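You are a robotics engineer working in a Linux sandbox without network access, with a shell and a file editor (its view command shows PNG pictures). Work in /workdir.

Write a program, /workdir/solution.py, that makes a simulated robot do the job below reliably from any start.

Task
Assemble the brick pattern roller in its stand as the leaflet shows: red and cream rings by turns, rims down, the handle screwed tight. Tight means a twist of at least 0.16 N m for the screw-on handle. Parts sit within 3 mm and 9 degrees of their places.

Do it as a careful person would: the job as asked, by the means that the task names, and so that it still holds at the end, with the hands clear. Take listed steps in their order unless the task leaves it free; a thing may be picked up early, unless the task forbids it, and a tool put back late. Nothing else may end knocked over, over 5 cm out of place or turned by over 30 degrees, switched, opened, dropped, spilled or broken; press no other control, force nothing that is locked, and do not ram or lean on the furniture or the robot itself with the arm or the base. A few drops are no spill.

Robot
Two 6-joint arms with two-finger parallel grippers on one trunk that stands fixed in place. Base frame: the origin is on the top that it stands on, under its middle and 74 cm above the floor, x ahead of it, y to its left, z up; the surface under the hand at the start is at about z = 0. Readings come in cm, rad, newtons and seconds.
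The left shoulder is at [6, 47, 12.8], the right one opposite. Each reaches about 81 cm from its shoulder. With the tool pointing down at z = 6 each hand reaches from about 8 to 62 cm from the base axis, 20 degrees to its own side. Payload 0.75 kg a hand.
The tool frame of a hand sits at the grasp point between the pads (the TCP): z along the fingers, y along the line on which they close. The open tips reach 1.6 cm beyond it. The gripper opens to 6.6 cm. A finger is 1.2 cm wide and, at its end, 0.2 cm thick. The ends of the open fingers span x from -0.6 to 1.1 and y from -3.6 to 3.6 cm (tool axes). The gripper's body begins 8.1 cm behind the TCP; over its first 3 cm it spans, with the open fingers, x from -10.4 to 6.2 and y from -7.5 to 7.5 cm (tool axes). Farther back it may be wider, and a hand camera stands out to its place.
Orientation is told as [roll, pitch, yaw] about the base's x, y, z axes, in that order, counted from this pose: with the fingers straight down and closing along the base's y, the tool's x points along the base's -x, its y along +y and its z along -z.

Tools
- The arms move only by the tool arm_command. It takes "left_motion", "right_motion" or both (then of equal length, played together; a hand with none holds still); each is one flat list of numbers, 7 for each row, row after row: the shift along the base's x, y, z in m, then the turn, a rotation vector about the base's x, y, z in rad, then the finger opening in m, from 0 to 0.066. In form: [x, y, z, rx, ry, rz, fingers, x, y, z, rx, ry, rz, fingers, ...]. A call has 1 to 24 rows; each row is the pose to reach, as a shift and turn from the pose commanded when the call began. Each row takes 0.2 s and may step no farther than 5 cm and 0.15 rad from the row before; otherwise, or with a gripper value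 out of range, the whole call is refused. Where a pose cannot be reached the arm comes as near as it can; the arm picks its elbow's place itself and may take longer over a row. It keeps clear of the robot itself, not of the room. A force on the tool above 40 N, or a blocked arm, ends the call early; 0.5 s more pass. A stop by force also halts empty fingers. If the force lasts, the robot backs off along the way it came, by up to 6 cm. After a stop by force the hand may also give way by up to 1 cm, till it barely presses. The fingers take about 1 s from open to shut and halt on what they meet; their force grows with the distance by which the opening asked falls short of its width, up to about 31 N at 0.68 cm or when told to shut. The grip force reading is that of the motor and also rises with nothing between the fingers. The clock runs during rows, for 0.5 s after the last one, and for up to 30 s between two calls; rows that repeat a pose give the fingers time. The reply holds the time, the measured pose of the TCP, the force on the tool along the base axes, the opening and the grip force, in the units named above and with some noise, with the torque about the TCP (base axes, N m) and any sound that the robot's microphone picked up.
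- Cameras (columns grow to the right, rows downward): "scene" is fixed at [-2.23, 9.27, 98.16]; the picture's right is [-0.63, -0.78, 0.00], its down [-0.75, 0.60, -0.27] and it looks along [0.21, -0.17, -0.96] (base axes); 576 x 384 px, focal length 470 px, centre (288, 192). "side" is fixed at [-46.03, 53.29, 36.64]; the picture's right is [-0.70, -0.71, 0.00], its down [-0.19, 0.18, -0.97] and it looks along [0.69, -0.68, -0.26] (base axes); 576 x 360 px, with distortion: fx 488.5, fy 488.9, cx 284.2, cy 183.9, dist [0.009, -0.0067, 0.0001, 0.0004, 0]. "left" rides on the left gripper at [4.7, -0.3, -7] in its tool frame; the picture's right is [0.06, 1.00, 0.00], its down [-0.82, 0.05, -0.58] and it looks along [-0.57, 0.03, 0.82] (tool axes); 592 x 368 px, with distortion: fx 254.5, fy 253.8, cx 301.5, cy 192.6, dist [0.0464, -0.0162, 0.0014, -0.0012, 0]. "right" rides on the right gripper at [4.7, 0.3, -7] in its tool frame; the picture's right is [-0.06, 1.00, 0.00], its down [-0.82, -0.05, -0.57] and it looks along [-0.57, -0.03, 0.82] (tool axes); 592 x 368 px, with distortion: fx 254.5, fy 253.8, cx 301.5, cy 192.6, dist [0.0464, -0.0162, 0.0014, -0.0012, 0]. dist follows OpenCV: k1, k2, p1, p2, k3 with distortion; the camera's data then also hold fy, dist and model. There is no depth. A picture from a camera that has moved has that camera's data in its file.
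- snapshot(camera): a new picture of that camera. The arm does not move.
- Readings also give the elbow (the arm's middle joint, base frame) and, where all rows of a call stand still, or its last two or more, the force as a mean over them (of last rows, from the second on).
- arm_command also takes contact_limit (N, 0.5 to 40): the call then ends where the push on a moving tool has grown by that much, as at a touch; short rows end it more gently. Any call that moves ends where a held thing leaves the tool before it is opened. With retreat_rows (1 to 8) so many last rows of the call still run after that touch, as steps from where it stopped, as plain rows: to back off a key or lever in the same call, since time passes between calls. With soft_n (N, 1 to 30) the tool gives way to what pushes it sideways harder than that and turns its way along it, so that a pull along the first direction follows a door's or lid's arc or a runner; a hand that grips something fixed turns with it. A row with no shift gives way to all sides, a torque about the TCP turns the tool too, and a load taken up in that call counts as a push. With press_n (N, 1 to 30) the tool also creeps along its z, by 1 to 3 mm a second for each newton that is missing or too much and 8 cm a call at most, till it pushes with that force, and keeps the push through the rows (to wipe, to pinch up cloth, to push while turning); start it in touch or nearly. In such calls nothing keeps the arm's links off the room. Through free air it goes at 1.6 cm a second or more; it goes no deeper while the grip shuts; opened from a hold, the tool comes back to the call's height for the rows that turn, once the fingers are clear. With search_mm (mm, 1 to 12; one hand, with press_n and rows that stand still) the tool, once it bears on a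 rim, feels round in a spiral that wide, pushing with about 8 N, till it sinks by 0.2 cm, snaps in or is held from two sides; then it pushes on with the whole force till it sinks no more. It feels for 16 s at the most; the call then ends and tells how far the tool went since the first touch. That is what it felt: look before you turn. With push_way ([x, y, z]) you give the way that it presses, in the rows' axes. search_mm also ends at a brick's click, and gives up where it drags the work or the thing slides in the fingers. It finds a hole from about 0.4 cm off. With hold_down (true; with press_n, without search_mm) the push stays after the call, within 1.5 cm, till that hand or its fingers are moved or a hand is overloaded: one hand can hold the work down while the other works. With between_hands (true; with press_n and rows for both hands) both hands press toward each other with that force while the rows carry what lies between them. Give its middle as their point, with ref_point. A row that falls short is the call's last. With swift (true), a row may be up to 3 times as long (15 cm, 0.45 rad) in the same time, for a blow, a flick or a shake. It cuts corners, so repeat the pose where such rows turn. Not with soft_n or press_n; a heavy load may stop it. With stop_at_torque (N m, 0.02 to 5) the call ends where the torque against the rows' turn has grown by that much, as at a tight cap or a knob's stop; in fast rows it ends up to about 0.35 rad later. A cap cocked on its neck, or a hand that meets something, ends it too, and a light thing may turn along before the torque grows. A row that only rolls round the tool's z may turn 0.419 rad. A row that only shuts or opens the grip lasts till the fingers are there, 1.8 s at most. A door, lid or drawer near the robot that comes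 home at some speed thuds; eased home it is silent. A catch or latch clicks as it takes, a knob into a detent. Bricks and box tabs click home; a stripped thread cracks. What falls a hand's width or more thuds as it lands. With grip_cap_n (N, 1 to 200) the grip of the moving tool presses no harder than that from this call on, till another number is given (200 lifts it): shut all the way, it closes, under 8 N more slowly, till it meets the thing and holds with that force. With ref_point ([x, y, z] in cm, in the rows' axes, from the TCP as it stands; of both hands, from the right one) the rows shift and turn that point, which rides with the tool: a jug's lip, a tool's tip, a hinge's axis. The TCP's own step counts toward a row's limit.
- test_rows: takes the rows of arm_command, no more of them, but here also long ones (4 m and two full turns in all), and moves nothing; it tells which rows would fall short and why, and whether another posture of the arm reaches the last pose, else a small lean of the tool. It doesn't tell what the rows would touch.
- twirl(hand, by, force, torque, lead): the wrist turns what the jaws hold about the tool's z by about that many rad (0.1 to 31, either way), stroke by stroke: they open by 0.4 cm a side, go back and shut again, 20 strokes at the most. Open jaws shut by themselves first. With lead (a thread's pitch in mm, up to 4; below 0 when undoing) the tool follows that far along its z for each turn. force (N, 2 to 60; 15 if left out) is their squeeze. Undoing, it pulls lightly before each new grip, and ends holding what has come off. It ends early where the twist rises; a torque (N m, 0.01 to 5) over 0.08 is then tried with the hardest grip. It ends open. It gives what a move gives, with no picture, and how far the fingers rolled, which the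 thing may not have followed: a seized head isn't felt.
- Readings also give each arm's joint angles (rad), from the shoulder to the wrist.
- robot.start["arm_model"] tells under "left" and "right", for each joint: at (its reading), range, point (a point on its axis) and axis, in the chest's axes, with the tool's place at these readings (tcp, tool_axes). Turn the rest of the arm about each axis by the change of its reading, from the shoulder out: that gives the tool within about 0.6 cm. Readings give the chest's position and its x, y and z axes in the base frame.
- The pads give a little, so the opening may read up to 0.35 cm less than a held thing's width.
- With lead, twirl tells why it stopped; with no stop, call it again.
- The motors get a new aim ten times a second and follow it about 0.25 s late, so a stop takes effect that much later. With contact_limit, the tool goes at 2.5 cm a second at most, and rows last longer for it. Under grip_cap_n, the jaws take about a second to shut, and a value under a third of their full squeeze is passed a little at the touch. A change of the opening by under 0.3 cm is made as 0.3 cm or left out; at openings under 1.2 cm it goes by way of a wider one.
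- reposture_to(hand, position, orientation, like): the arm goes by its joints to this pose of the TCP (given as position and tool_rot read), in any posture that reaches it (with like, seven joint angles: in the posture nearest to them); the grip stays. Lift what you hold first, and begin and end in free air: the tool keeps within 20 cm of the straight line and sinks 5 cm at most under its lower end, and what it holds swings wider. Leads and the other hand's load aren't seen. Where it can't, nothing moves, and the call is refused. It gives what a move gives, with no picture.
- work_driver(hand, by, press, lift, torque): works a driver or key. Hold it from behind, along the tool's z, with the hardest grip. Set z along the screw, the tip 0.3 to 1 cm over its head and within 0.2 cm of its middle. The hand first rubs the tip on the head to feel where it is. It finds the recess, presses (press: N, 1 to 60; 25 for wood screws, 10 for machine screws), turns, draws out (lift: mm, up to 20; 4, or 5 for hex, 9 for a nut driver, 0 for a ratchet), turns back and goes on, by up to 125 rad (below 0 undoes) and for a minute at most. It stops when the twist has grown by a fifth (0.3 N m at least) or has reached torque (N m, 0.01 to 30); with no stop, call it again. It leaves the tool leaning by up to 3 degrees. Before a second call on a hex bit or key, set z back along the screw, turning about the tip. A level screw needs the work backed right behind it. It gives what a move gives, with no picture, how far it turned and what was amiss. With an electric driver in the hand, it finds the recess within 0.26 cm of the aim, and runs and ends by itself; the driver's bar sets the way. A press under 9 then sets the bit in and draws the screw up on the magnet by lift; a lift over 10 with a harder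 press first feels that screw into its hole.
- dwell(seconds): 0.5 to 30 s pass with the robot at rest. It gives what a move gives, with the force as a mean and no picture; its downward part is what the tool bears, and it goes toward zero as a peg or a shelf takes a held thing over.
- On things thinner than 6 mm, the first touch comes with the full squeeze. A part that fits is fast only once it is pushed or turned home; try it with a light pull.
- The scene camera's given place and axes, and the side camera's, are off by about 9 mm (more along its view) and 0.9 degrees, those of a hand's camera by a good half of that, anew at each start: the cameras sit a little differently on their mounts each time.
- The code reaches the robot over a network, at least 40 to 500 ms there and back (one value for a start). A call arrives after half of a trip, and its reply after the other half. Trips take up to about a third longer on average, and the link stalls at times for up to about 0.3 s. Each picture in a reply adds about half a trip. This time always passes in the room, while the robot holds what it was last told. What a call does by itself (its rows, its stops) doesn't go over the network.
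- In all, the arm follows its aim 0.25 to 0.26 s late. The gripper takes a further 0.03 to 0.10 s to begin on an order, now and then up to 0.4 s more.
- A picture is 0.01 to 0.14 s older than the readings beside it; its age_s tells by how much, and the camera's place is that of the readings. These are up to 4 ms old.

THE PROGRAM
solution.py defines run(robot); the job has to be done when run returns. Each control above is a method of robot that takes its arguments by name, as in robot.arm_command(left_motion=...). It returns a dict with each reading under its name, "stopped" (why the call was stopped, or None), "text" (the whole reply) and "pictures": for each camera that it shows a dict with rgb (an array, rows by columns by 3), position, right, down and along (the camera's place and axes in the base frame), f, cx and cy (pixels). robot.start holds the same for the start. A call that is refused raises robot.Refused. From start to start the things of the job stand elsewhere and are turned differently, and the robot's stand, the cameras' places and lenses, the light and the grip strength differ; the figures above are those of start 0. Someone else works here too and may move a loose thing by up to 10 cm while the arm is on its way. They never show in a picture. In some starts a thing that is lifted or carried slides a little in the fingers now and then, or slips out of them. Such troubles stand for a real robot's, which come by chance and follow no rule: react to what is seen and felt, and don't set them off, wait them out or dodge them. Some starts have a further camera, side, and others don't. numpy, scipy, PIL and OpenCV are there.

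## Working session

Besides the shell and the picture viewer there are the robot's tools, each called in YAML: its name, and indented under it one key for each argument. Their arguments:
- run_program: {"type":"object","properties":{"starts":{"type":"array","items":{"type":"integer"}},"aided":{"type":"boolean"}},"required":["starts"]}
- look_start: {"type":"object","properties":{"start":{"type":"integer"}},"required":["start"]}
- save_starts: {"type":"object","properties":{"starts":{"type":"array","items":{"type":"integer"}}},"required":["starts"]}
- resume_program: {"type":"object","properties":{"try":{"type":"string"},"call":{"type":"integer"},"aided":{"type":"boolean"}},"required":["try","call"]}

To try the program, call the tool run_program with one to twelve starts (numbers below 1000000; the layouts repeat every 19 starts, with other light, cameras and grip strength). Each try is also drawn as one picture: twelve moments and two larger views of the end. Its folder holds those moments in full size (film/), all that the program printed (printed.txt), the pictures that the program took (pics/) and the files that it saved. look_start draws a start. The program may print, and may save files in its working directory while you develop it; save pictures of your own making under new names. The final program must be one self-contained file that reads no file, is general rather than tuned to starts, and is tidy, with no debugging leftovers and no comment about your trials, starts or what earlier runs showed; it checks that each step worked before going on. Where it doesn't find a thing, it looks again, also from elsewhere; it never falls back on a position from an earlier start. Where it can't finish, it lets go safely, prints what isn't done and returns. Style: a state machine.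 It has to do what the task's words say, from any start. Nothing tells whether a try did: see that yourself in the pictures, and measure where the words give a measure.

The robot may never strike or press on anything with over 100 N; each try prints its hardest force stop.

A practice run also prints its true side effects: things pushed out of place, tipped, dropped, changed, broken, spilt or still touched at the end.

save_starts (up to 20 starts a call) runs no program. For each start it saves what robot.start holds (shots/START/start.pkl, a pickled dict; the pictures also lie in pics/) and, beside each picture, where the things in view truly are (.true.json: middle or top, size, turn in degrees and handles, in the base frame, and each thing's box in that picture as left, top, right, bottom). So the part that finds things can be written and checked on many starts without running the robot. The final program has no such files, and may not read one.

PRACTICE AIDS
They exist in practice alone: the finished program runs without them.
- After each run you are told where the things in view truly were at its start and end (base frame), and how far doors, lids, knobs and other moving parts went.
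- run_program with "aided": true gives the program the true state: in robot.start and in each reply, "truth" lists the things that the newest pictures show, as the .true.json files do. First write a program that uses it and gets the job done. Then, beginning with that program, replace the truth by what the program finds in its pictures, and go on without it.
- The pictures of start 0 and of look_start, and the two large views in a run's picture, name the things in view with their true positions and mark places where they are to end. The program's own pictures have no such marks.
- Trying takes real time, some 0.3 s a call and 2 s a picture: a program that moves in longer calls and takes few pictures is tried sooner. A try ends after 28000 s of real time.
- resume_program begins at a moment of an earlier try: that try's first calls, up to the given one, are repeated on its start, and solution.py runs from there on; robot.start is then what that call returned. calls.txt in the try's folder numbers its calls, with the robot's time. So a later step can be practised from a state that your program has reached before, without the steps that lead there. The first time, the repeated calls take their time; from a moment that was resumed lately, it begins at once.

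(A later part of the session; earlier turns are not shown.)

```bash
cd /workdir && cat src/kinds.py src/kinematics.py src/arm.py src/world.py
```

```text
from vision import *


class Kind:
    """What a sort of thing looks like. Its frame has z along its axis, from its foot; sizes are in cm."""

    def __init__(self, name, height, radius, shape, *pattern):
        self.name, self.height, self.radius, self.shape, self.pattern = name, height, radius, shape, Pattern(*pattern)


def washer(name, colour, height, radius, rim):
    side = [(0, 0), (rim, 0), (rim, 0.12, 0), (radius, 0.12, 0)] if rim > radius else [(0, 0), (radius, 0)]
    shape = Shape([(ROUND, side + [(radius, height), (0, height)]),
                   (SQUARE, [(1.2, height), (0.81, height), (0.73, height - 0.015, 0)])])
    return Kind(name, height, rim, shape, loop_rows(radius - height / 2, height / 2, 0.57 * height, 0.6, colour, 12),
                loop_rows(0.9, height, 0, 0.5, colour, 4, -1))


RED_RING = washer("red ring", RED, 1.1, 2.27, 2.37)
CREAM_RING = washer("cream ring", CREAM, 1.1, 2.27, 2.37)
DISC = washer("end disc", BLACK, 0.9, 2.41, 2.41)
WASHERS = (RED_RING, CREAM_RING, DISC)

SOCKET_FLOOR, SOCKET_TOP, BOARD_TOP = 1.0, 5.0, 0.8
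COLLAR_TOP, SHAFT_TOP, STUD_FOOT = 5.5, 13.5, 13.75

STAND = Kind("stand", SOCKET_TOP, 9.2, Shape([(SQUARE, [
    (0, 0), (6.44, 0, 0), (6.44, 1.2), (2.11, 1.2, 0), (2.11, SOCKET_TOP), (1.14, SOCKET_TOP),
    (1.1, SOCKET_TOP - 0.015, 0)])], 0.25),
    plate_rows(5.95, 5.95, 0.55, 0.6, 2.0, GREEN, 6))
AXLE = Kind("axle", 14.6, 1.5, Shape([
    (SQUARE, [(0, 0), (1.05, 0), (1.05, 5.0, 0)]),
    (ROUND, [(0, 5.0), (1.5, 5.0), (1.5, COLLAR_TOP), (0, COLLAR_TOP)]),
    (SQUARE, [(0, COLLAR_TOP), (0.7, COLLAR_TOP, 0), (0.7, SHAFT_TOP), (0.48, STUD_FOOT), (0, STUD_FOOT)]),
    (ROUND, [(0, STUD_FOOT), (0.38, STUD_FOOT, 0), (0.38, 14.6), (0, 14.6)])]),
    rod_rows(0.0, 5.0, 1.15, WOOD, 5), loop_rows(0.4, 0.6, 0.8, 0.8, WOOD, 4), rod_rows(5.5, 13.6, 0.8, STEEL, 4))
HANDLE = Kind("handle", 5.5, 1.42, Shape([
    (ROUND, [(0, 0), (1.3, 0), (1.3, 1.02), (0, 1.02)]),
    (SQUARE, [(0, 1.02), (1.0, 1.02), (1.0, 5.5), (0, 5.5)])]),
    rod_rows(1.2, 5.5, 1.15, WOOD, 3), rod_rows(0.0, 1.0, 1.3, STEEL, 1), loop_rows(0.4, 5.0, 0.8, 0.8, WOOD, 4))
BOARD = Kind("board", BOARD_TOP, 16.1, Shape([(SQUARE, [(0, 0), (9.5, 0, 0.3), (9.5, BOARD_TOP), (0, BOARD_TOP)])],
                                             0.4, 26 / 19),
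             plate_rows(12.6, 9.1, 0.4, 0.45, 2.5, WOOD, 8))
HOLDER = Kind("holder", 3.8, 3.3, Shape([(SQUARE, [(0, BOARD_TOP), (2.29, BOARD_TOP), (2.29, 3.8), (0, 3.8)])], 0.3),
              rod_rows(BOARD_TOP, 3.8, 2.5, WOOD, 2))
HOLDER_ON_BOARD = frame((6, -4, 0))
LEAFLET = Kind("leaflet", 0.0, 26.0, Shape([(SQUARE, [(0, -0.6), (15.2, -0.6, 0), (15.2, 0), (0, 0)])], 0.5, 21 / 15.2),
               plate_rows(21, 15.2, 0, 0, 0.7, WHITE, 10))
LEAFLET_ON_TABLE = frame((7.6, 0, 13.3), axes_from((-0.866, 0, 0.5), (0, -1, 0)))
from geom import *

JOINTS = [0, 1, 3, 4, 5, 6]


class Chain:
    """An arm's waist, shoulder, elbow and three wrist joints. Works on one posture or on many at once."""

    def __init__(self, model, chest):
        points, tcp = np.array(model["point"])[JOINTS], np.array(model["tcp"])
        axes, at = np.array(model["axis"])[JOINTS], np.array(model["at"])[JOINTS]
        self.limits = np.array(model["range"])[JOINTS] + (0.08, -0.08)
        self.sense = np.sign(axes[0, 2])
        self.shoulder = points[1] + chest
        self.upper = (points[2] - points[1]) @ about_z(self.sense * at[0]) @ about_y(at[1])
        self.fore, self.hand = np.linalg.norm(points[4] - points[2]), np.linalg.norm(tcp - points[4])

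    def links(self, q):
        """The elbow, the wrist and the tool's pose."""
        waist = about_z(self.sense * q[..., 0])
        elbow = self.shoulder + waist @ about_y(q[..., 1]) @ self.upper
        fore = waist @ about_y(q[..., 1] + q[..., 2])
        wrist = elbow + self.fore * fore[..., 2]
        axes = fore @ about_z(self.sense * q[..., 3]) @ about_y(q[..., 4]) @ about_z(self.sense * q[..., 5])
        return elbow, wrist, frame(wrist + self.hand * axes[..., 2], axes)

    def tool(self, q):
        return self.links(q)[2]

    def solve(self, pose):
        """The two postures (wrist bent either way) that reach a pose, and the room left in the arm's reach."""
        to_wrist = pose[..., :3, 3] - self.hand * pose[..., :3, 2] - self.shoulder
        heading = np.arctan2(to_wrist[..., 1], to_wrist[..., 0])
        distance, upper = np.linalg.norm(to_wrist, axis=-1), np.linalg.norm(self.upper)
        bend = np.arccos(np.clip((distance ** 2 - upper ** 2 - self.fore ** 2) / (2 * upper * self.fore), -1, 1))
        lean = np.arccos(to_wrist[..., 2] / distance) - np.arctan2(self.fore * np.sin(bend),
                                                                    upper + self.fore * np.cos(bend))
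        crank = np.arctan2(self.upper[0], self.upper[2])
        rest = np.swapaxes(about_z(heading) @ about_y(lean + bend), -1, -2) @ pose[..., :3, :3]
        postures = []
        for way in (1, -1):
            first = np.arctan2(way * rest[..., 1, 2], way * rest[..., 0, 2])
            last = np.arctan2(way * rest[..., 2, 1], -way * rest[..., 2, 0])
            pitch = way * np.arccos(np.clip(rest[..., 2, 2], -1, 1))
            postures.append(np.stack([self.sense * heading, lean - crank, bend + crank,
                                      self.sense * first, pitch, self.sense * last], -1))
        return np.array(postures), upper + self.fore - distance

    def posture(self, pose, like):
        """The posture for one pose that is nearest to another."""
        postures = like + wrap(self.solve(pose)[0] - like)
        return postures[np.abs(postures - like).sum(1).argmin()]

    def slack(self, q):
        """How far (rad) the posture is from the nearest end of a joint's usable range."""
        return np.minimum(q - self.limits[:, 0], self.limits[:, 1] - q).min(-1)
from kinds import *
from kinematics import *

OPEN = 6.6
TIP = np.array([0.5, 0.0, 1.6])                              # middle of the fingertips in the tool's frame
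JOINT_SAG = np.array([0.0, 10.0, 7.0, 0.0, 0.0, 0.0]) * 1e-3  # how far its weight takes each joint past its aim (rad)
JOINT_LAG = np.array([1.5, 9.5, 8.5, 2.0, 3.0, 2.0]) * 1e-3  # how far each joint trails its aim (rad)


class Link:
    """The robot and its newest readings."""

    def __init__(self, robot):
        self.robot, self.readings = robot, robot.start

    def call(self, control, **arguments):
        self.readings = getattr(self.robot, control)(**arguments)
        return self.readings["stopped"] is None and "out of reach" not in self.readings["text"]

    def picture(self, camera):
        data = self.robot.snapshot(camera=camera)
        self.shot = data  # DEV
        return Picture(data["pictures"][camera], 120.0 if camera == "scene" else 28.0)


class Fingers:
    """The two fingers at one opening, in the tool's frame."""

    spacing = 0.2
    EDGES = [((1.125, 1.526, -3.1), (0.486, 0.22, 0), 16), ((0.486, 0, 0), (-0.486, 0, 0), 8),
             ((-0.486, 0, 0), (-2.136, 0.457, -4.6), 16)]
    BULK = [(0.49, 0, 0), (0.49, 0.22, 0), (-0.49, 0, 0), (-0.49, 0.22, 0), (1.13, 1.55, -3.1), (-2.14, 0.46, -4.6),
            (1.4, 3.2, -5.2), (1.4, 2.3, -5.2), (-3.0, 0.7, -7.0), (-0.7, 4.0, -7.0)]

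    def __init__(self, opening):
        self.sides = [lambda p, s=s: (np.array(p) + (0, opening / 2, 0)) * (1, s, 1) + TIP for s in (1, -1)]
        self.pattern = Pattern(*[line_rows(*[side(p) for p in (a, b)[::way]], 0, 0.15, BLACK, count)
                                 for side, way in zip(self.sides, (1, -1)) for a, b, count in self.EDGES])

    def outline(self, eye):
        rows = self.pattern.rows
        return rows[:, :3], rows[:, 3:6], np.ones(len(rows))

    def hulls(self):
        return [side(self.BULK) for side in self.sides]


def hand_spheres(opening):
    """Spheres (x, y, z, radius) round the gripper and its camera, in the tool's frame."""
    half = opening / 2
    finger = [(0.2, half + 0.12, 1.25, 0.2), (0.8, half + 0.12, 1.25, 0.2), (0.4, half + 0.3, 0.4, 0.8),
              (0.2, half + 0.7, -1.3, 1.5), (0.0, half + 1.2, -3.8, 2.3), (0.0, half + 1.4, -6.5, 2.5)]
    body = [(0, y, -10, 3.0) for y in (-5.3, -2, 2, 5.3)] + [(4.6, 0, -9.2, 3.3), (-5, 0, -11, 3.2), (-8.2, 0, -11, 3.5),
                                                           (0, 0, -14.5, 4.2), (0, 0, -20, 4.2)]
    return np.array(finger + [(x, -y, z, r) for x, y, z, r in finger] + body)


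class Arm:
    """One arm with its camera. Postures and poses are true ones: the readings plus the calibrated offsets."""

    def __init__(self, link, side):
        self.link, self.side, start = link, side, link.readings
        self.chain = Chain(start["arm_model"][side], np.array(start["chest position"]))
        read = frame(start[side + "_position"], Rotation.from_euler("xyz", start[side + "_tool_rot"]).as_matrix() @ DOWNWARD)
        self.mount = inv(read) @ Picture(start["pictures"][side]).pose
        self.offsets, self.opening, self.load, self.hold = np.zeros(6), OPEN, None, None
        self.aim, self.bias, self.lag = self.reading, -JOINT_SAG, np.zeros(6)

    @property
    def reading(self):
        return np.array(self.link.readings[self.side + "_joint angles"])[JOINTS]

    @property
    def posture(self):
        return self.reading + self.offsets

    @property
    def tool(self):
        return self.chain.tool(self.posture)

    @property
    def width(self):
        return self.link.readings[self.side + "_gripper_width"]

    @property
    def twist(self):
        """The torque on the tool about its own axis (N m)."""
        return float(self.chain.tool(self.reading)[:3, 2] @ self.link.readings[self.side + "_moment"])

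    def spheres(self, postures, opening):
        """Middles and radii of spheres round the hand and the forearm, in the base frame."""
        elbow, wrist, tool = self.chain.links(postures)
        hand = hand_spheres(opening)
        forearm = [(wrist + share * (elbow - wrist))[..., None, :] for share in (0.2, 0.4, 0.7)]
        return np.concatenate([carry(tool, hand[:, :3])] + forearm, -2), np.r_[hand[:, 3], 4.0, 4.0, 4.0]

    def picture(self, hide_fingers=True):
        picture = self.link.picture(self.side)
        picture.pose = self.tool @ self.mount
        for hull in Fingers(self.width).hulls() if hide_fingers else ():
            picture.block(carry(self.tool, hull), 3)
        return picture

    def follow(self, postures, stride=3.0, free=True, **options):
        """Go through the postures, at most stride cm a row, leading each joint by its lag. False if stopped.

        After a free move, what is left of the error goes into the bias for the next moves.
        """
        aims, here = [], self.posture
        for goal in postures:
            change = goal - here
            self.lag = np.where(np.abs(change) > 0.002, JOINT_LAG * np.sign(change), self.lag)
            line = self.chain.tool(here + np.linspace(0, 1, 9)[:, None] * change)
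            steps = step_between(line[:-1], line[1:])
            count = int(8 * max(norm(steps[:, :3]).max(), 30 * norm(steps[:, 3:]).max()) / stride) + 1
            aims += [here + change * (k + 1) / count - self.offsets + self.lag + self.bias for k in range(count)]
            here = goal
        lead = step_between(self.chain.tool(self.aim), self.chain.tool(aims[0]))
        aims[:1] = np.linspace(self.aim, aims[0], int(max(norm(lead[:3]) / 4, norm(lead[3:]) / 0.12)) + 2)[1:]
        for first in range(0, len(aims), 24):
            if not self.send(aims[first:first + 24], **options):
                return False
        log('    miss', self.side, np.round(1000 * (self.posture - here)), 'bias', np.round(1000 * self.bias))  # DEV
        if free:
            self.bias += np.clip(0.6 * (here - self.posture), -0.015, 0.015)
        return True

    def rows(self, aims):
        origin, poses = self.chain.tool(self.aim), self.chain.tool(np.array(aims))
        rows = np.column_stack([(poses[:, :3, 3] - origin[:3, 3]) / 100, rotvec(poses[:, :3, :3] @ origin[:3, :3].T),
                                np.full(len(poses), self.opening / 100)])
        return {self.side + "_motion": rows.ravel().tolist()}

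    def send(self, aims, **options):
        done = self.link.call("arm_command", **self.rows(aims), **options)
        self.aim = aims[-1] if done else self.reading + self.bias
        return done

    def find_waist_limit(self):
        """Ask how far the waist may turn toward the trunk before the robot counts it as meeting itself."""
        turns = np.linspace(1.15, 1.61, 24)
        text = self.link.robot.test_rows(**self.rows([np.r_[turn, self.aim[1:]] for turn in turns]))["text"]
        short = re.search(r"fall short: row (\d+)", text)
        self.chain.limits[0, 1] = (turns[max(0, int(short.group(1)) - 2)] if short else turns[-1]) - 0.02
        log('waist limit', self.chain.limits[0, 1], text[:200])  # DEV

    def swing(self, posture):
        """Go by the joints, for paths on which the wrist passes through straight."""
        aim = posture - self.offsets
        pose = self.chain.tool(aim)
        done = self.link.call("reposture_to", hand=self.side, position=pose[:3, 3].tolist(), like=np.insert(aim, 2, 0).tolist(),
                              orientation=Rotation.from_matrix(pose[:3, :3] @ DOWNWARD).as_euler("xyz").tolist())
        self.aim, self.bias = aim if done else self.reading, -JOINT_SAG
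        return done

    def line(self, goal, start=None):
        """Postures along the straight line to a pose of the tool."""
        postures = [self.posture if start is None else start]
        pose = self.chain.tool(postures[0])
        step = step_between(pose, goal)
        count = int(max(norm(step[:3]) / 1.5, norm(step[3:]) / 0.1)) + 1
        for k in range(count):
            postures.append(self.chain.posture(nudge(pose, step * (k + 1) / count), postures[-1]))
        return postures[1:]

    def slide(self, goal, **options):
        return self.follow(self.line(goal), **options)

    def settle(self, goal, tolerance=0.12, tries=5):
        """Bring the fingertips to a pose in free air, correcting until they are within the tolerance (cm)."""
        for _ in range(tries):
            if not self.slide(goal):
                return False
            miss = step_between(self.tool, goal)
            if norm(miss[:3]) < tolerance and norm(miss[3:]) < 0.015:
                break
        log('settle', self.side, _ + 1, miss)  # DEV
        return norm(miss[:3]) < 4 * tolerance

    def grip(self, opening):
        """Open or shut the fingers and wait until they are at rest."""
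        self.opening = opening
        for _ in range(4):
            before = self.width
            self.send([self.aim])
            if abs(self.width - opening) < 0.1 or (_ and abs(self.width - before) < 0.04):
                break
from arm import *

MAST = Shape([(ROUND, [(0, 0), (5.5, 0), (5.5, 60), (0, 60)])], 5)
SHOULDER_BASE = Shape([(ROUND, [(0, 0), (11.5, 0), (11.5, 2), (8, 2), (8, 17), (0, 17)])], 5)
WALL_BEHIND_LEAFLET = 20.0


class Thing:
    def __init__(self, kind, pose):
        self.kind, self.pose, self.shape = kind, pose, kind.shape


def peaks(poses, scores, count, distance):
    """The best few poses that lie a distance apart from each other."""
    scores, found = scores.copy(), []
    while len(found) < count and len(scores) and scores.max() > 0.1:
        found.append(poses[scores.argmax()])
        scores[apart(poses, found[-1]) < distance] = 0
    return found


def places(region, step, heights, yaws):
    """Upright poses all over a region (x from, x to, y from, y to)."""
    return upright(*combinations(np.arange(*region[:2], step), np.arange(*region[2:], step), heights, yaws))


class World:
    """What is known of the things on the table, and how much room they leave for the arms."""

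    def __init__(self, arms):
        self.arms, self.things = arms, []

    def all(self, *kinds):
        return [thing for thing in self.things if thing.kind in kinds]

    def one(self, kind):
        return next(iter(self.all(kind)), None)

    def screens(self, but):
        """The shapes and poses of the other things near one, which may hide it."""
        return [(t.shape, t.pose) for t in self.things
                if t is not but and t.kind is not BOARD and apart(t.pose, but.pose) < 14 + t.kind.radius]

    def ground(self, points):
        """Height of the flat surface (table, board or the stand's plate) under points."""
        height = np.zeros(points.shape[:-1])
        for thing in self.all(BOARD, STAND):
            top = thing.shape.solids[0][3] + 0.02
            local = carry(inv(thing.pose), points.reshape(-1, 3)) * (1, 1, 0) + (0, 0, top / 2)
            height[(thing.shape.distance(local) < 0).reshape(height.shape)] = top
        return height

    def distance(self, points, ignore=()):
        """How far points are from the table, the wall, the robot's fixed parts and the things."""
        flat = points.reshape(-1, 3)
        result = flat[:, 2].copy()
        solids = [(t.shape, t.pose) for t in self.things if t not in ignore] + [(MAST, np.eye(4))]
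        solids += [(SHOULDER_BASE, frame(arm.chain.shoulder * (1, 1, 0))) for arm in self.arms]
        for shape, pose in solids:
            local = carry(inv(pose), flat)
            near = np.all((local > shape.low - 7) & (local < shape.high + 7), axis=1)
            result[near] = np.minimum(result[near], shape.distance(local[near]))
        for leaflet in self.all(LEAFLET):
            depth = carry(LEAFLET_ON_TABLE @ inv(leaflet.pose), flat)[:, 0]
            result = np.minimum(result, WALL_BEHIND_LEAFLET - depth)
        return result.reshape(points.shape[:-1])

    def gaps(self, arm, postures, opening, ignore=(), other=None, floor=0.0):
        """The room round each of an arm's spheres. other: postures of the other arm, if not its present one."""
        middles, radii = arm.spheres(postures, opening)
        room = np.minimum(self.distance(middles, ignore + (arm.load,)), middles[..., 2] - floor)
        elbow = arm.chain.links(postures)[0]
        for share in (0.3, 0.55):
            upper = arm.chain.shoulder + share * (elbow - arm.chain.shoulder)
            room[..., :-3] = np.minimum(room, norm(middles - upper[..., None, :]) - 6)[..., :-3]
        mate = self.mate(arm)
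        for posture in [mate.posture] if other is None else other:
            for middle, radius in zip(*mate.spheres(posture, OPEN)):
                if radius > 0.5:
                    room = np.minimum(room, norm(middles - middle) - radius - 1.5)
        return room - radii

    def mate(self, arm):
        return self.arms[1 - self.arms.index(arm)]

    def rate(self, arm, poses, opening, **surroundings):
        """For tool poses: both postures that reach each, and what speaks against them (inf: won't do)."""
        postures, reach = arm.chain.solve(poses)
        slack, bend = arm.chain.slack(postures - arm.offsets), np.abs(postures[..., 4])
        able = (slack > 0) & (reach > 0.7) & (bend > 0.2)
        cost = np.where(able, ramp(slack, 0.15, 0) + 2 * ramp(reach, 3, 0.7) + 2 * ramp(bend, 0.6, 0.2)
                        + 0.3 * np.abs(postures[..., 3]) + 0.1 * np.abs(postures[..., 5]), np.inf)
        if able.any():
            gaps = self.gaps(arm, postures[able], opening, **surroundings)
            cost[able] += np.where(gaps.min(-1) > 0, (ramp(gaps, 1.5, 0) ** 2).sum(-1), np.inf)
        return postures, cost

    def viewpoint(self, arm, target, wish, **surroundings):
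        """A posture in which the arm's camera looks at a point, near to a wish for the hand's lean sideways,
        lean forward, roll (rad) and distance (cm). None if there is none."""
        change = np.array(combinations((-0.5, -0.25, 0, 0.25, 0.5), (-0.4, -0.2, 0, 0.2, 0.4, 0.6),
                                       (-1.0, -0.5, 0, 0.5, 1.0), (-3, 0, 4, 8, 14)))
        side, lean, roll, distance = change + np.array(wish)[:, None]
        heading = np.arctan2(*(target - arm.chain.shoulder)[1::-1])
        axes = about_z(heading) @ about(0, side) @ about_y(-lean) @ about_z(roll) @ DOWNWARD
        sight = arm.mount[:3, 3] + distance[:, None] * (arm.mount[:3, :3] @ unit((0, -0.22, 1)))
        postures, cost = self.rate(arm, frame(target - (axes @ sight[..., None])[..., 0], axes), OPEN, **surroundings)
        cost = cost[0] + ((change.T / (0.25, 0.25, 0.5, 5)) ** 2).sum(1)
        return postures[0, cost.argmin()] if np.isfinite(cost.min()) else None

    def travel(self, arm, goal, floor=0.0):
        """Take the arm, with what it holds, to a posture by the lowest way that is clear."""
        start, best = arm.posture, None
        for height in (0, 8, 12, 16, 20, 25, 30, 36):
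            ends = []
            for end in (start, goal):
                tool = arm.chain.tool(end)
                ends.append([end] + (arm.line(raised(tool, height - tool[2, 3]), end) if height > tool[2, 3] + 1 else []))
            over = np.linspace(ends[0][-1], ends[1][-1], 30)
            path = np.vstack([ends[0], over, ends[1][::-1]])
            room = self.room(arm, path, floor)
            margin = (room - np.minimum(2.5, np.minimum(room[0], room[-1]) - 0.2)).min()
            margin = min(margin, 10 * (arm.chain.slack(path - arm.offsets).min() + 0.02), 0)
            if best is None or margin > best[0] + 0.05:
                best = margin, ends, over, room.min()
            if margin == 0:
                break
        margin, (up, down), over, least = best
        log('travel', arm.side, 'height', height, 'margin %.2f least %.2f' % (margin, least), goal)  # DEV
        if margin < 0 and least < -0.3:
            return False
        if np.abs(over[:, 4]).min() > 0.18:
            return arm.follow(up[1:] + down[::-1])
        return arm.follow(up[1:]) and arm.swing(down[-1]) and arm.follow(down[-2::-1] if down[1:] else [])

    def room(self, arm, postures, floor):
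        """The room round each sphere of an arm and of its load."""
        room = self.gaps(arm, postures, arm.width, floor=floor)
        if arm.load is None:
            return room
        kind = arm.load.kind
        core = np.outer(np.linspace(0, kind.height, 8), UP)
        return np.hstack([room, self.distance(carry(arm.chain.tool(postures) @ arm.hold, core), (arm.load,)) - kind.radius])
```

```bash
cd /workdir && cat src/survey.py src/planner.py src/job.py devtail.py build.py
```

```text
from world import *

WORK_AREA = (2, 56, -46, 46)
PARKED = np.array([0.25, -0.75, 2.0, 0.0, 1.5, 0.25])
LOOKING_FLOOR = 16.5
FLAT = (1.0, 1.0, 0.3, 0.02, 0.02, 0.15)


class Calibration:
    """Finds the arms' joint offsets and camera mounts from pictures of the fingers, the boards and the stand."""

    def __init__(self, world):
        self.arms, self.marks, self.sightings = world.arms, world.all(BOARD, STAND), []
        self.mounts, self.places = [arm.mount for arm in self.arms], np.array([t.pose for t in self.marks])
        arm_spread = [0.03, 0.015, 0.015, 0.07, 0.04, 0.07, 0.5, 0.5, 0.7, 0.012, 0.012, 0.012]
        self.spread = np.array(2 * arm_spread + len(self.marks) * [3, 3, 0.08, 0.002, 0.002, 0.1])
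        self.values = np.zeros(len(self.spread))

    def run(self, views):
        """Calibrate from views (arm, joint readings, picture), whose pictures get their true poses. False if
        they show too little."""
        for arm in self.arms:
            if not self.find_fingers(arm, [picture for owner, _, picture in views if owner is arm]):
                return False
        self.solve()
        for view in views:
            self.sight(*view, roughly=True)
            self.solve()
        for _ in range(2):
            del self.sightings[len(self.arms):]
            seen = [self.sight(*view) for view in views]
            self.solve()
        for arm, reading, picture in views:
            picture.pose = arm.chain.tool(reading + arm.offsets) @ arm.mount
        log('calibration', seen, np.round(self.errors, 1), self.values)  # DEV
        return all(sum(count for count, view in zip(seen, views) if view[0] is arm) >= 6 for arm in self.arms)

    def note(self, arm, reading, mark, seen, information, play):
        """Keep the pose of a mark (-1: the fingers) as the camera saw it; play is the camera's own (cm, rad)."""
        to_mark = adjoint(inv(seen))
        scatter = np.linalg.inv(information) + to_mark @ np.diag(np.repeat(play, 3) ** 2) @ to_mark.T
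        self.sightings.append((self.arms.index(arm), reading, mark, seen, np.linalg.cholesky(np.linalg.inv(scatter)).T))

    def find_fingers(self, arm, pictures):
        """The fingers are what stays dark in all of a camera's pictures."""
        if len(pictures) < 4:
            return False
        light = np.median([picture.tone.mean(2) for picture in pictures], 0)
        grey = 255 * ramp(light / np.median(light[:len(light) // 3]), 0.55, 0.85)
        silhouette, fingers = Picture(dict(pictures[0].data, rgb=np.dstack(3 * [grey]))), Fingers(arm.width)
        for picture in pictures + [silhouette]:
            picture.pose = arm.mount
        found = []
        for _ in range(4):
            guess = fingers.pattern.polish([silhouette], np.eye(4), (0.6, 0.6, 0.9, 0.003, 0.003, 0.003),
                                           (0.5, 0.4, 0.3, 0.2, 0.15, 0.12), 600)[0]
            found.append(fit([silhouette], fingers, guess, (0.3, 0.3, 0.3, 0.02, 0.02, 0.02)))
        tool, support, information = fit(pictures, fingers, max(found, key=lambda item: item[1])[0],
                                         (0.5, 0.5, 0.5, 0.05, 0.05, 0.05), reaches=(3, 2, 2))
        log('fingers', arm.side, [round(f[1], 2) for f in found], round(support, 2), tool[:3, 3])  # DEV
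        self.note(arm, arm.reading, -1, inv(arm.mount) @ tool, information, (0.01, 0.002))
        for picture in pictures:
            for hull in fingers.hulls():
                picture.block(carry(tool, hull), 3)
        return support > 0.55

    def sight(self, arm, reading, picture, roughly=False):
        """Note the marks that a picture shows, and tell how many they are."""
        picture.pose, before = arm.chain.tool(reading + arm.offsets) @ arm.mount, len(self.sightings)
        spread = np.repeat((0.4, 0.012), 3)
        if roughly:
            align(picture, self.marks, (1.2, 1.2, 1.0, 0.05, 0.05, 0.06))
        for index, mark in enumerate(self.marks):
            pose, support, information = fit([picture], mark.shape, mark.pose, spread, reaches=(8, 6, 4, 3, 2, 2))
            if support > 0.45:
                self.note(arm, reading, index, inv(picture.pose) @ pose, information - np.diag(0.98 / spread ** 2), (0.1, 0.003))
        return len(self.sightings) - before

    def solve(self):
        sides, readings, marks, seen, weights = (np.array(column) for column in zip(*self.sightings))

        def misfits(values):
            tools, mounts = np.zeros_like(seen), np.zeros_like(seen)
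            for k, arm in enumerate(self.arms):
                own = values[12 * k:12 * k + 12]
                tools[sides == k] = arm.chain.tool(readings[sides == k] + own[:6])
                mounts[sides == k] = nudge(self.mounts[k], own[6:])
            poses = np.where((marks < 0)[:, None, None], tools, nudge(self.places, values[24:].reshape(-1, 6))[marks])
            errors = (weights @ step_between(seen, inv(tools @ mounts) @ poses)[..., None])[..., 0]
            size = (errors ** 2).sum(1, keepdims=True) / 16 + 1e-9
            return np.r_[(errors * np.sqrt(np.log1p(size) / size)).ravel(), values / self.spread]

        result = least_squares(misfits, self.values, x_scale=self.spread, ftol=1e-4, max_nfev=30)
        self.values = result.x
        self.errors = norm(result.fun[:-len(self.values)].reshape(-1, 6))  # DEV
        for k, arm in enumerate(self.arms):
            arm.offsets, arm.mount = self.values[12 * k:12 * k + 6], nudge(self.mounts[k], self.values[12 * k + 6:12 * k + 12])
        for mark, pose in zip(self.marks, nudge(self.places, self.values[24:].reshape(-1, 6))):
            mark.pose = pose


def align(picture, marks, spread):
    """Correct a picture's pose so that the marks lie where it shows them."""
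    pattern = Pattern(*[mark.kind.pattern.placed(inv(picture.pose) @ mark.pose) for mark in marks])
    tries = [pattern.polish([picture], picture.pose, spread, (2.5, 2, 1.5, 1.1, 0.8, 0.6, 0.4, 0.3), 500) for _ in range(2)]
    moved = max(tries, key=lambda found: found[1])[0]
    picture.pose = picture.pose @ inv(moved) @ picture.pose


def nearest(pictures, thing, count=4):
    """The few pictures that show a thing best; none in which it is far off or mostly hidden."""
    points = carry(thing.pose, thing.shape.points[::5])
    shown = [p.free[p.index(p.project(carry(inv(p.pose), points)))].mean() / apart(p.pose, thing.pose) for p in pictures]
    return [pictures[k] for k in np.argsort(shown)[::-1][:count] if shown[k] > 0.018]


class Survey:
    """Finds the things in pictures."""

    def __init__(self, world):
        self.world = world

    def search(self, pictures, kind, poses, gap, count, spread, others=()):
        """The likeliest poses of a kind among many, refined, as (merit, pose), best first."""
        found = []
        for pose in peaks(poses, kind.pattern.score(pictures, poses, gap), count, max(2.5, 0.5 * kind.radius)):
            pose, score = kind.pattern.polish(pictures, pose, spread, gap * np.array([1, 0.7, 0.5, 0.4]), 150)
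            found.append((score, pose))
        return sorted(found, key=lambda item: -item[0])

    def furniture(self, pictures):
        """Find both boards and the stand, and the leaflet. False if one is missing."""
        things = []
        for kind, count, step, yaws in ((BOARD, 2, 2.0, np.arange(18) * 0.175), (STAND, 1, 1.5, np.arange(6) * 0.262)):
            found = []
            for score, pose in self.search(pictures, kind, places(WORK_AREA, step, [0], yaws), 0.8 * step, 5,
                                           (1, 1, 0, 0, 0, 0.1)):
                pose, support, _ = fit(pictures, kind.shape, pose, (1, 1, 0.01, 0.001, 0.001, 0.1))
                found.append((score + support, pose))
            log(kind.name, [(round(m, 2), p[:2, 3]) for m, p in found])  # DEV
            for merit, pose in sorted(found, key=lambda item: -item[0]):
                if count and merit > 0.6 and all(apart(pose, t.pose) > 15 for t in things):
                    things.append(Thing(kind, pose))
                    count -= 1
            if count:
                return False
        self.world.things = things
        return self.leaflet(pictures)

    def leaflet(self, pictures):
        beyond = max(t.pose[0, 3] for t in self.world.all(BOARD)) + 8
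        poses = places((beyond, beyond + 30, -35, 35), 1.0, [0], np.arange(-5, 6) * 0.05) @ LEAFLET_ON_TABLE
        found = []
        for score, pose in self.search(pictures, LEAFLET, poses, 1.1, 4, (0.7, 0.5, 0.3, 0.01, 0.02, 0.01)):
            pose, support, _ = fit(pictures, LEAFLET.shape, pose, (1, 0.5, 0.5, 0.02, 0.03, 0.02))
            found.append((score + support + LEAFLET.pattern.score(pictures, pose[None], 3.0)[0], pose))
        log('leaflet', [(round(m, 2), p[:3, 3]) for m, p in found])  # DEV
        if found:
            self.world.things = [t for t in self.world.things if t.kind is not LEAFLET]
            self.world.things.append(Thing(LEAFLET, max(found, key=lambda item: item[0])[1]))
        return bool(found)

    def holder(self, pictures):
        """Find the block that is fixed on one of the boards."""
        poses = [board.pose @ upright(0, 0, 0, turn) @ HOLDER_ON_BOARD for board in self.world.all(BOARD) for turn in (0, np.pi)]
        fits = [fit(pictures, HOLDER.shape, pose, (0.2, 0.2, 0.1, 0.005, 0.005, 0.02)) for pose in poses]
        log('holder', [round(f[1], 2) for f in fits])  # DEV
        self.world.things = [t for t in self.world.things if t.kind is not HOLDER]
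        self.world.things.append(Thing(HOLDER, max(fits, key=lambda found: found[1])[0]))

    def resting(self, kind):
        """The poses in which a loose part may be at rest, one array for each way of resting."""
        spots = places(WORK_AREA, 0.8, [0], [0])
        spots[:, 2, 3] = self.world.ground(spots[:, :3, 3])
        if kind in WASHERS:
            return [spots]
        lying = [(1.6, QUARTER + 0.09, heading) for heading in np.arange(32) * np.pi / 16]
        leaning = [(2.5, tilt, heading) for tilt in (0.55, 0.7, 0.85, 1.0) for heading in np.arange(-3, 4) * 0.15]
        return [spots] + [np.vstack([spots @ frame((0, 0, z), about_z(heading) @ about_y(tilt)) @ frame((0, 0, -2.5))
                                     for z, tilt, heading in way]) for way in (lying, leaning)[:1 + (kind is AXLE)]]

    def refine(self, pictures, thing, spread, tries=8):
        """Fit a part, whatever its turn about its axis. Gives how well the pictures bear it out (0 to 2)."""
        others = self.world.screens(thing)
        pose = best_fit(pictures, thing.shape, thing.pose, np.r_[spread, 0.3], others, tries)[0]
        turned = [fit(pictures, thing.shape, pose @ upright(0, 0, 0, turn), (0.1, 0.1, 0.1, 0.02, 0.02, 0.2), others, (3, 2, 2))
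                  for turn in np.arange(-3, 3) * QUARTER / 6]
        pose = max(turned, key=lambda found: found[1])[0]
        turn = upright(0, 0, 0, yaw_of(inv(thing.pose) @ pose))
        thing.pose, support, _ = fit(pictures, thing.shape, thing.pose @ turn, np.r_[np.full(3, max(spread[:3])), spread[3:], 0.5],
                                     others, (3, 2, 2), pose)
        thing.support = support  # DEV
        return 1.5 * support + 0.5 * thing.kind.pattern.score(pictures, thing.pose[None], 0.35, others)[0]

    def candidates(self, pictures, kind, count):
        """Likely parts of a kind, each with its merit."""
        poses = [holder.pose @ frame((0, 0, SOCKET_FLOOR)) for holder in self.world.all(HOLDER) if kind is AXLE]
        for way in self.resting(kind):
            inner = carry(way, [(1.5, 0, kind.height) if kind in WASHERS else (0, 0, 3.0)])[:, 0]
            suits, seen = np.sum([(p.free[at] * p.colours[at + (int(kind.pattern.rows[0, 8]),)], p.free[at])
                                  for p in pictures for at in [p.index(p.project(carry(inv(p.pose), inner)))]], 0)
            way = way[suits > 0.35 * seen]
            way = way[self.world.distance(carry(way, [(0, 0, kind.height / 2 + 0.3)]), tuple(self.world.all(BOARD)))[:, 0] > 0]
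            poses += [pose for _, pose in self.search(pictures, kind, way, 0.7, count + 3, (0.4, 0.4, 0.4, 0.08, 0.08, 0))]
        things = [Thing(kind, pose) for pose in poses]
        spread, tries = ((0.3, 0.3, 0.3, 0.12, 0.12), 6) if kind in WASHERS else ((0.5, 0.5, 1.0, 0.12, 0.12), 14)
        return [(self.refine(best, thing, spread, tries), thing) for thing in things for best in [nearest(pictures, thing)] if best]

    def parts(self, pictures, kinds):
        """Add to the world the parts of the listed kinds that the pictures show. False if one is missing."""
        found = sum((self.candidates(pictures, kind, kinds.count(kind)) for kind in dict.fromkeys(kinds)), [])
        missing, taken = list(kinds), []
        for merit, thing in sorted(found, key=lambda item: -item[0] - 0.2 * (item[1].kind is AXLE)):
            core = carry(thing.pose, np.outer(np.linspace(0.2, 0.8, 5) * thing.kind.height, UP))
            ok = 0  # DEV
            if thing.kind in missing and merit > 0.85 and all(t.shape.distance(carry(inv(t.pose), core)).min() > 0.3 for t in taken):
                missing.remove(thing.kind)
                taken.append(thing)
                ok = 1  # DEV
            if merit > 0.8: log('  part', '*' * ok, thing.kind.name, '%.2f %.2f' % (merit, thing.support), np.round(thing.pose[:3, 3], 1), round(np.degrees(tilt_of(thing.pose))))  # DEV
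        self.world.things += taken
        return not missing
from survey import *

APPROACH = 6.0
LIFT = 4.5


class Holds:
    """The ways to hold a kind of part: its poses in the tool's frame, and what speaks against each.

    The hand comes from above, turned about the part's axis and leaning about the line on which the fingers
    close (camera side down); it meets the axis at a height on the part, depth cm behind the fingertips.
    """

    def __init__(self, width, turns, leans, heights, depth, best_lean, on_ground=False):
        turn, lean, height = combinations(np.arange(turns) * 2 * np.pi / turns, np.radians(leans), heights)
        self.width, self.opening = width, min(OPEN, width + 2.4)
        self.costs = np.abs(lean - np.radians(best_lean)) * 3 + 0.3 * np.abs(height - heights[0])
        if on_ground:
            height = height + 0.49 * np.abs(np.sin(lean)) + depth * np.cos(lean)
        self.poses = frame(TIP - depth * UP) @ inv(frame(np.outer(height, UP), about_z(turn) @ about_y(-lean) @ DOWNWARD))


HOLDS = {kind: Holds(2 * kind.radius, 24, np.arange(-20, 51, 10), [0.15], 0.35, 20, on_ground=True) for kind in WASHERS}
HOLDS[AXLE] = Holds(1.4, 4, np.arange(-90, 91, 5), [8.0, 9.5, 11.0], 0.8, 20)
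HOLDS[HANDLE] = Holds(2.0, 4, np.arange(-40, 61, 5), [3.6], 1.3, 10)


class Planner:
    """Chooses hands, holds and postures."""

    def __init__(self, world):
        self.world = world

    def along(self, arm, tools, opening, ignore=()):
        """For tool poses [station, way]: the postures [wrist bend, station, way] and the cost [wrist bend, way]
        of going through each way's stations."""
        postures, costs = self.world.rate(arm, tools, opening, ignore=ignore, other=[PARKED])
        jumps = np.abs(np.diff(postures, axis=1)).max((1, 3), initial=0)
        return postures, np.where(jumps < 1.5, costs.mean(1) + costs.max(1), np.inf)

    def taking(self, arm, thing, holds):
        """Postures and costs for coming up to a part, taking it and lifting it."""
        tools = thing.pose @ inv(holds)
        return self.along(arm, np.array([tools @ frame(-APPROACH * UP), tools, raised(tools, LIFT)]), HOLDS[thing.kind].opening)

    def putting(self, arm, thing, holds, routes):
        """Postures [wrist bend, station, route, hold] and costs for taking a part along routes [station, route]."""
        tools = routes[:, :, None] @ inv(holds)
        postures, costs = self.along(arm, tools.reshape(len(routes), -1, 4, 4), HOLDS[thing.kind].opening, (thing,))
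        return postures.reshape(2, *tools.shape[:3], 6), costs.reshape(2, *tools.shape[1:3])

    def transfer(self, thing, routes, arms):
        """The best way to take a part so that it can go along one of the routes: (cost, arm, hold, first posture)."""
        holds, plans = HOLDS[thing.kind], [(np.inf, None, None, None)]
        for arm in arms:
            postures, taking = self.taking(arm, thing, holds.poses)
            able = np.flatnonzero(np.isfinite(taking.min(0)))
            if len(able):
                putting = self.putting(arm, thing, holds.poses[able], routes)[1].min(1)
                costs = holds.costs[able] + taking[:, able] + np.minimum(putting, putting[::-1] + 1.5)
                bend, best = np.unravel_index(costs.argmin(), costs.shape)
                plans.append((costs.min(), arm, holds.poses[able[best]], postures[bend, 0, able[best]]))
        return min(plans, key=lambda plan: plan[0])
from survey import *

STEPS = [AXLE, DISC] + 3 * [RED_RING, CREAM_RING] + [DISC, HANDLE]

# Where a hand looks for the calibration: the share of the way from its board to the stand, cm farther ahead,
# and the hand's lean sideways, lean forward, roll and distance.
CALIBRATION_VIEWS = [(0.2, 0, (0, 0, 0, 30)), (0.2, 0, (0.35, -0.2, 0.9, 27)), (0.0, 12, (0, -0.1, 0, 30)),
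                     (0.5, 0, (-0.35, 0.1, -0.9, 29)), (0.9, 0, (0, 0.4, 0, 30)), (0.9, 0, (0.3, 0, -0.7, 27)),
                     (0.6, 0, (-0.3, -0.2, 0.6, 27))]


class Job:
    def __init__(self, robot):
        self.link = Link(robot)
        self.arms = [Arm(self.link, "left"), Arm(self.link, "right")]
        self.world = World(self.arms)
        self.survey = Survey(self.world)

    def park(self, arm):
        return self.world.travel(arm, PARKED, LOOKING_FLOOR)

    def get_bearings(self):
        for arm in self.arms:
            arm.follow(arm.line(raised(arm.tool, 4))) and arm.swing(PARKED)
            arm.find_waist_limit()
        scene = self.link.picture("scene")
        if not self.survey.furniture([scene]):
            return None
        calibration, pictures = Calibration(self.world), []
        for arm in self.arms:
            board = min(self.world.all(BOARD), key=lambda t: norm(t.pose[:3, 3] - arm.chain.shoulder))
            for share, ahead, wish in CALIBRATION_VIEWS:
                target = (1 - share) * board.pose[:3, 3] + share * self.world.one(STAND).pose[:3, 3] + (ahead, 0, 0)
                posture = self.world.viewpoint(arm, target, wish, floor=LOOKING_FLOOR)
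                if posture is not None and self.world.travel(arm, posture, LOOKING_FLOOR):
                    pictures.append((arm, arm.reading, calibration.add_view(arm)))
            self.park(arm)
        for arm, reading, picture in pictures:
            if picture:
                picture.pose = arm.chain.tool(reading + arm.offsets) @ arm.mount
        log('calibration', calibration.errors, calibration.values)  # DEV
        align(scene, calibration.marks, (1, 1, 1, 0.015, 0.015, 0.015))
        pictures = [picture for _, _, picture in pictures if picture]
        dump('survey', dict(pictures=pictures, scene=scene, things=[(t.kind.name, t.pose) for t in self.world.things], sightings=calibration.sightings, start=self.link.robot.start, arms=[(a.offsets, a.mount) for a in self.arms]))  # DEV
        compare(self)  # DEV


def run(robot):
    Job(robot).get_bearings()

# ---------------------------------------------------------------- development tail
import pickle as _pk, time as _time, traceback as _tb, copy as _copy
np.set_printoptions(precision=3, suppress=True, linewidth=220, legacy='1.25')
_log = open('log.txt', 'w'); _job = [None]; _t0 = _time.time(); _n = [0]
def log(*a):
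    j = _job[0]
    print('%.0f' % (j.link.readings['t'] if j else 0), *[str(x).replace('array', '').replace('\n', '') for x in a], file=_log, flush=True)
def _slim(o):
    if isinstance(o, Picture): return dict(PIC=1, rgb=o.rgb, pose=o.pose, free=np.packbits(o.free), f=o.focal[0], fy=o.focal[1], cx=o.centre[0], cy=o.centre[1], dist=o.distortion)
    if isinstance(o, dict): return {k: _slim(v) for k, v in o.items()}
    if isinstance(o, (list, tuple)): return [_slim(v) for v in o]
    return o
def dump(name, obj): _pk.dump(_slim(obj), open(name + '.pkl', 'wb'))
def truth_of(job):
    return getattr(job.link, 'truth', {})
def compare(job, things=None):
    for t in things or job.world.things:
        key = {'red ring': 'red pattern', 'cream ring': 'cream pattern', 'axle': 'roller axle'}.get(t.kind.name, t.kind.name)
        c = carry(t.pose, [(0, 0, t.kind.height / 2)])[0]
        m = [x for x in job.link.shot.get('truth') or [] if key in x['name']] + [x for x in job.link.seen if key in x['name']]
        if m:
            x = min(m, key=lambda x: norm(x['centre'] - c))
            log('  truth', t.kind.name, c, 'err', np.round(c - x['centre'], 2), 'yaw err %.1f' % np.degrees(wrap(yaw_of(t.pose) - np.radians(x['yaw']), QUARTER)), 'tilt %.1f/%s' % (np.degrees(tilt_of(t.pose)), x['tilt']))
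def show(tag, picture, *items):
    im = cv2.resize(((picture.rgb / 255) ** 0.75 * 255).astype(np.uint8), None, fx=2, fy=2, interpolation=cv2.INTER_CUBIC)
    for shape, pose, *others in items:
        picture.drawn = np.zeros((0, 2)); edge_terms(picture, shape, pose, 2, others[0] if others else ())
        for u, v in picture.drawn: cv2.circle(im, (int(2 * u + 1), int(2 * v + 1)), 1, (0, 255, 255), -1)
    _n[0] += 1; cv2.imwrite('o%03d_%s.jpg' % (_n[0], tag.replace(' ', '_')), im[..., ::-1]); log('  pic', _n[0], tag)
_init = Job.__init__
def _init2(self, robot):
    _init(self, robot); _job[0] = self; self.link.seen = list(robot.start.get('truth') or [])
Job.__init__ = _init2
_run = run
def run(robot):
    try: _run(robot)
    except Exception: print('CRASH', _tb.format_exc()[-500:]); log(_tb.format_exc().replace('\n', ' | '))
    finally: log('real time %.0f cpu %.0f' % (_time.time() - _t0, _time.process_time()))
_call = Link.call
def _call2(self, control, **k):
    r = _call(self, control, **k)
    extra = [l for l in self.readings['text'].split('\n') if l.strip() and not l.startswith(('t:', 'left_', 'right_', 'chest', 'left joints allow', 'right joints allow'))]
    if extra: log('  TEXT', control, ' / '.join(extra)[:600])
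    return r
Link.call = _call2
import sys,re
mods=['geom','shapes','vision','kinds','kinematics','arm','world','survey','planner','job']
final='final' in sys.argv
parts=[open('/workdir/src/head.py').read().strip()]
for m in mods:
    lines=[l for l in open(f'/workdir/src/{m}.py').read().split('\n') if not re.match(r'from (%s) import'%'|'.join(mods),l)]
    if final: lines=[l for l in lines if not l.rstrip().endswith('# DEV')]
    parts.append('\n'.join(lines).strip())
s=parts[0]+'\n'+'\n\n\n'.join(parts[1:])+'\n'
s=re.sub(r'\n{4,}','\n\n\n',s)
if not final: s+=open('/workdir/devtail.py').read()
open('/workdir/solution.py','w').write(s)
compile(s,'solution.py','exec'); print(s.count('\n'),'lines')
```

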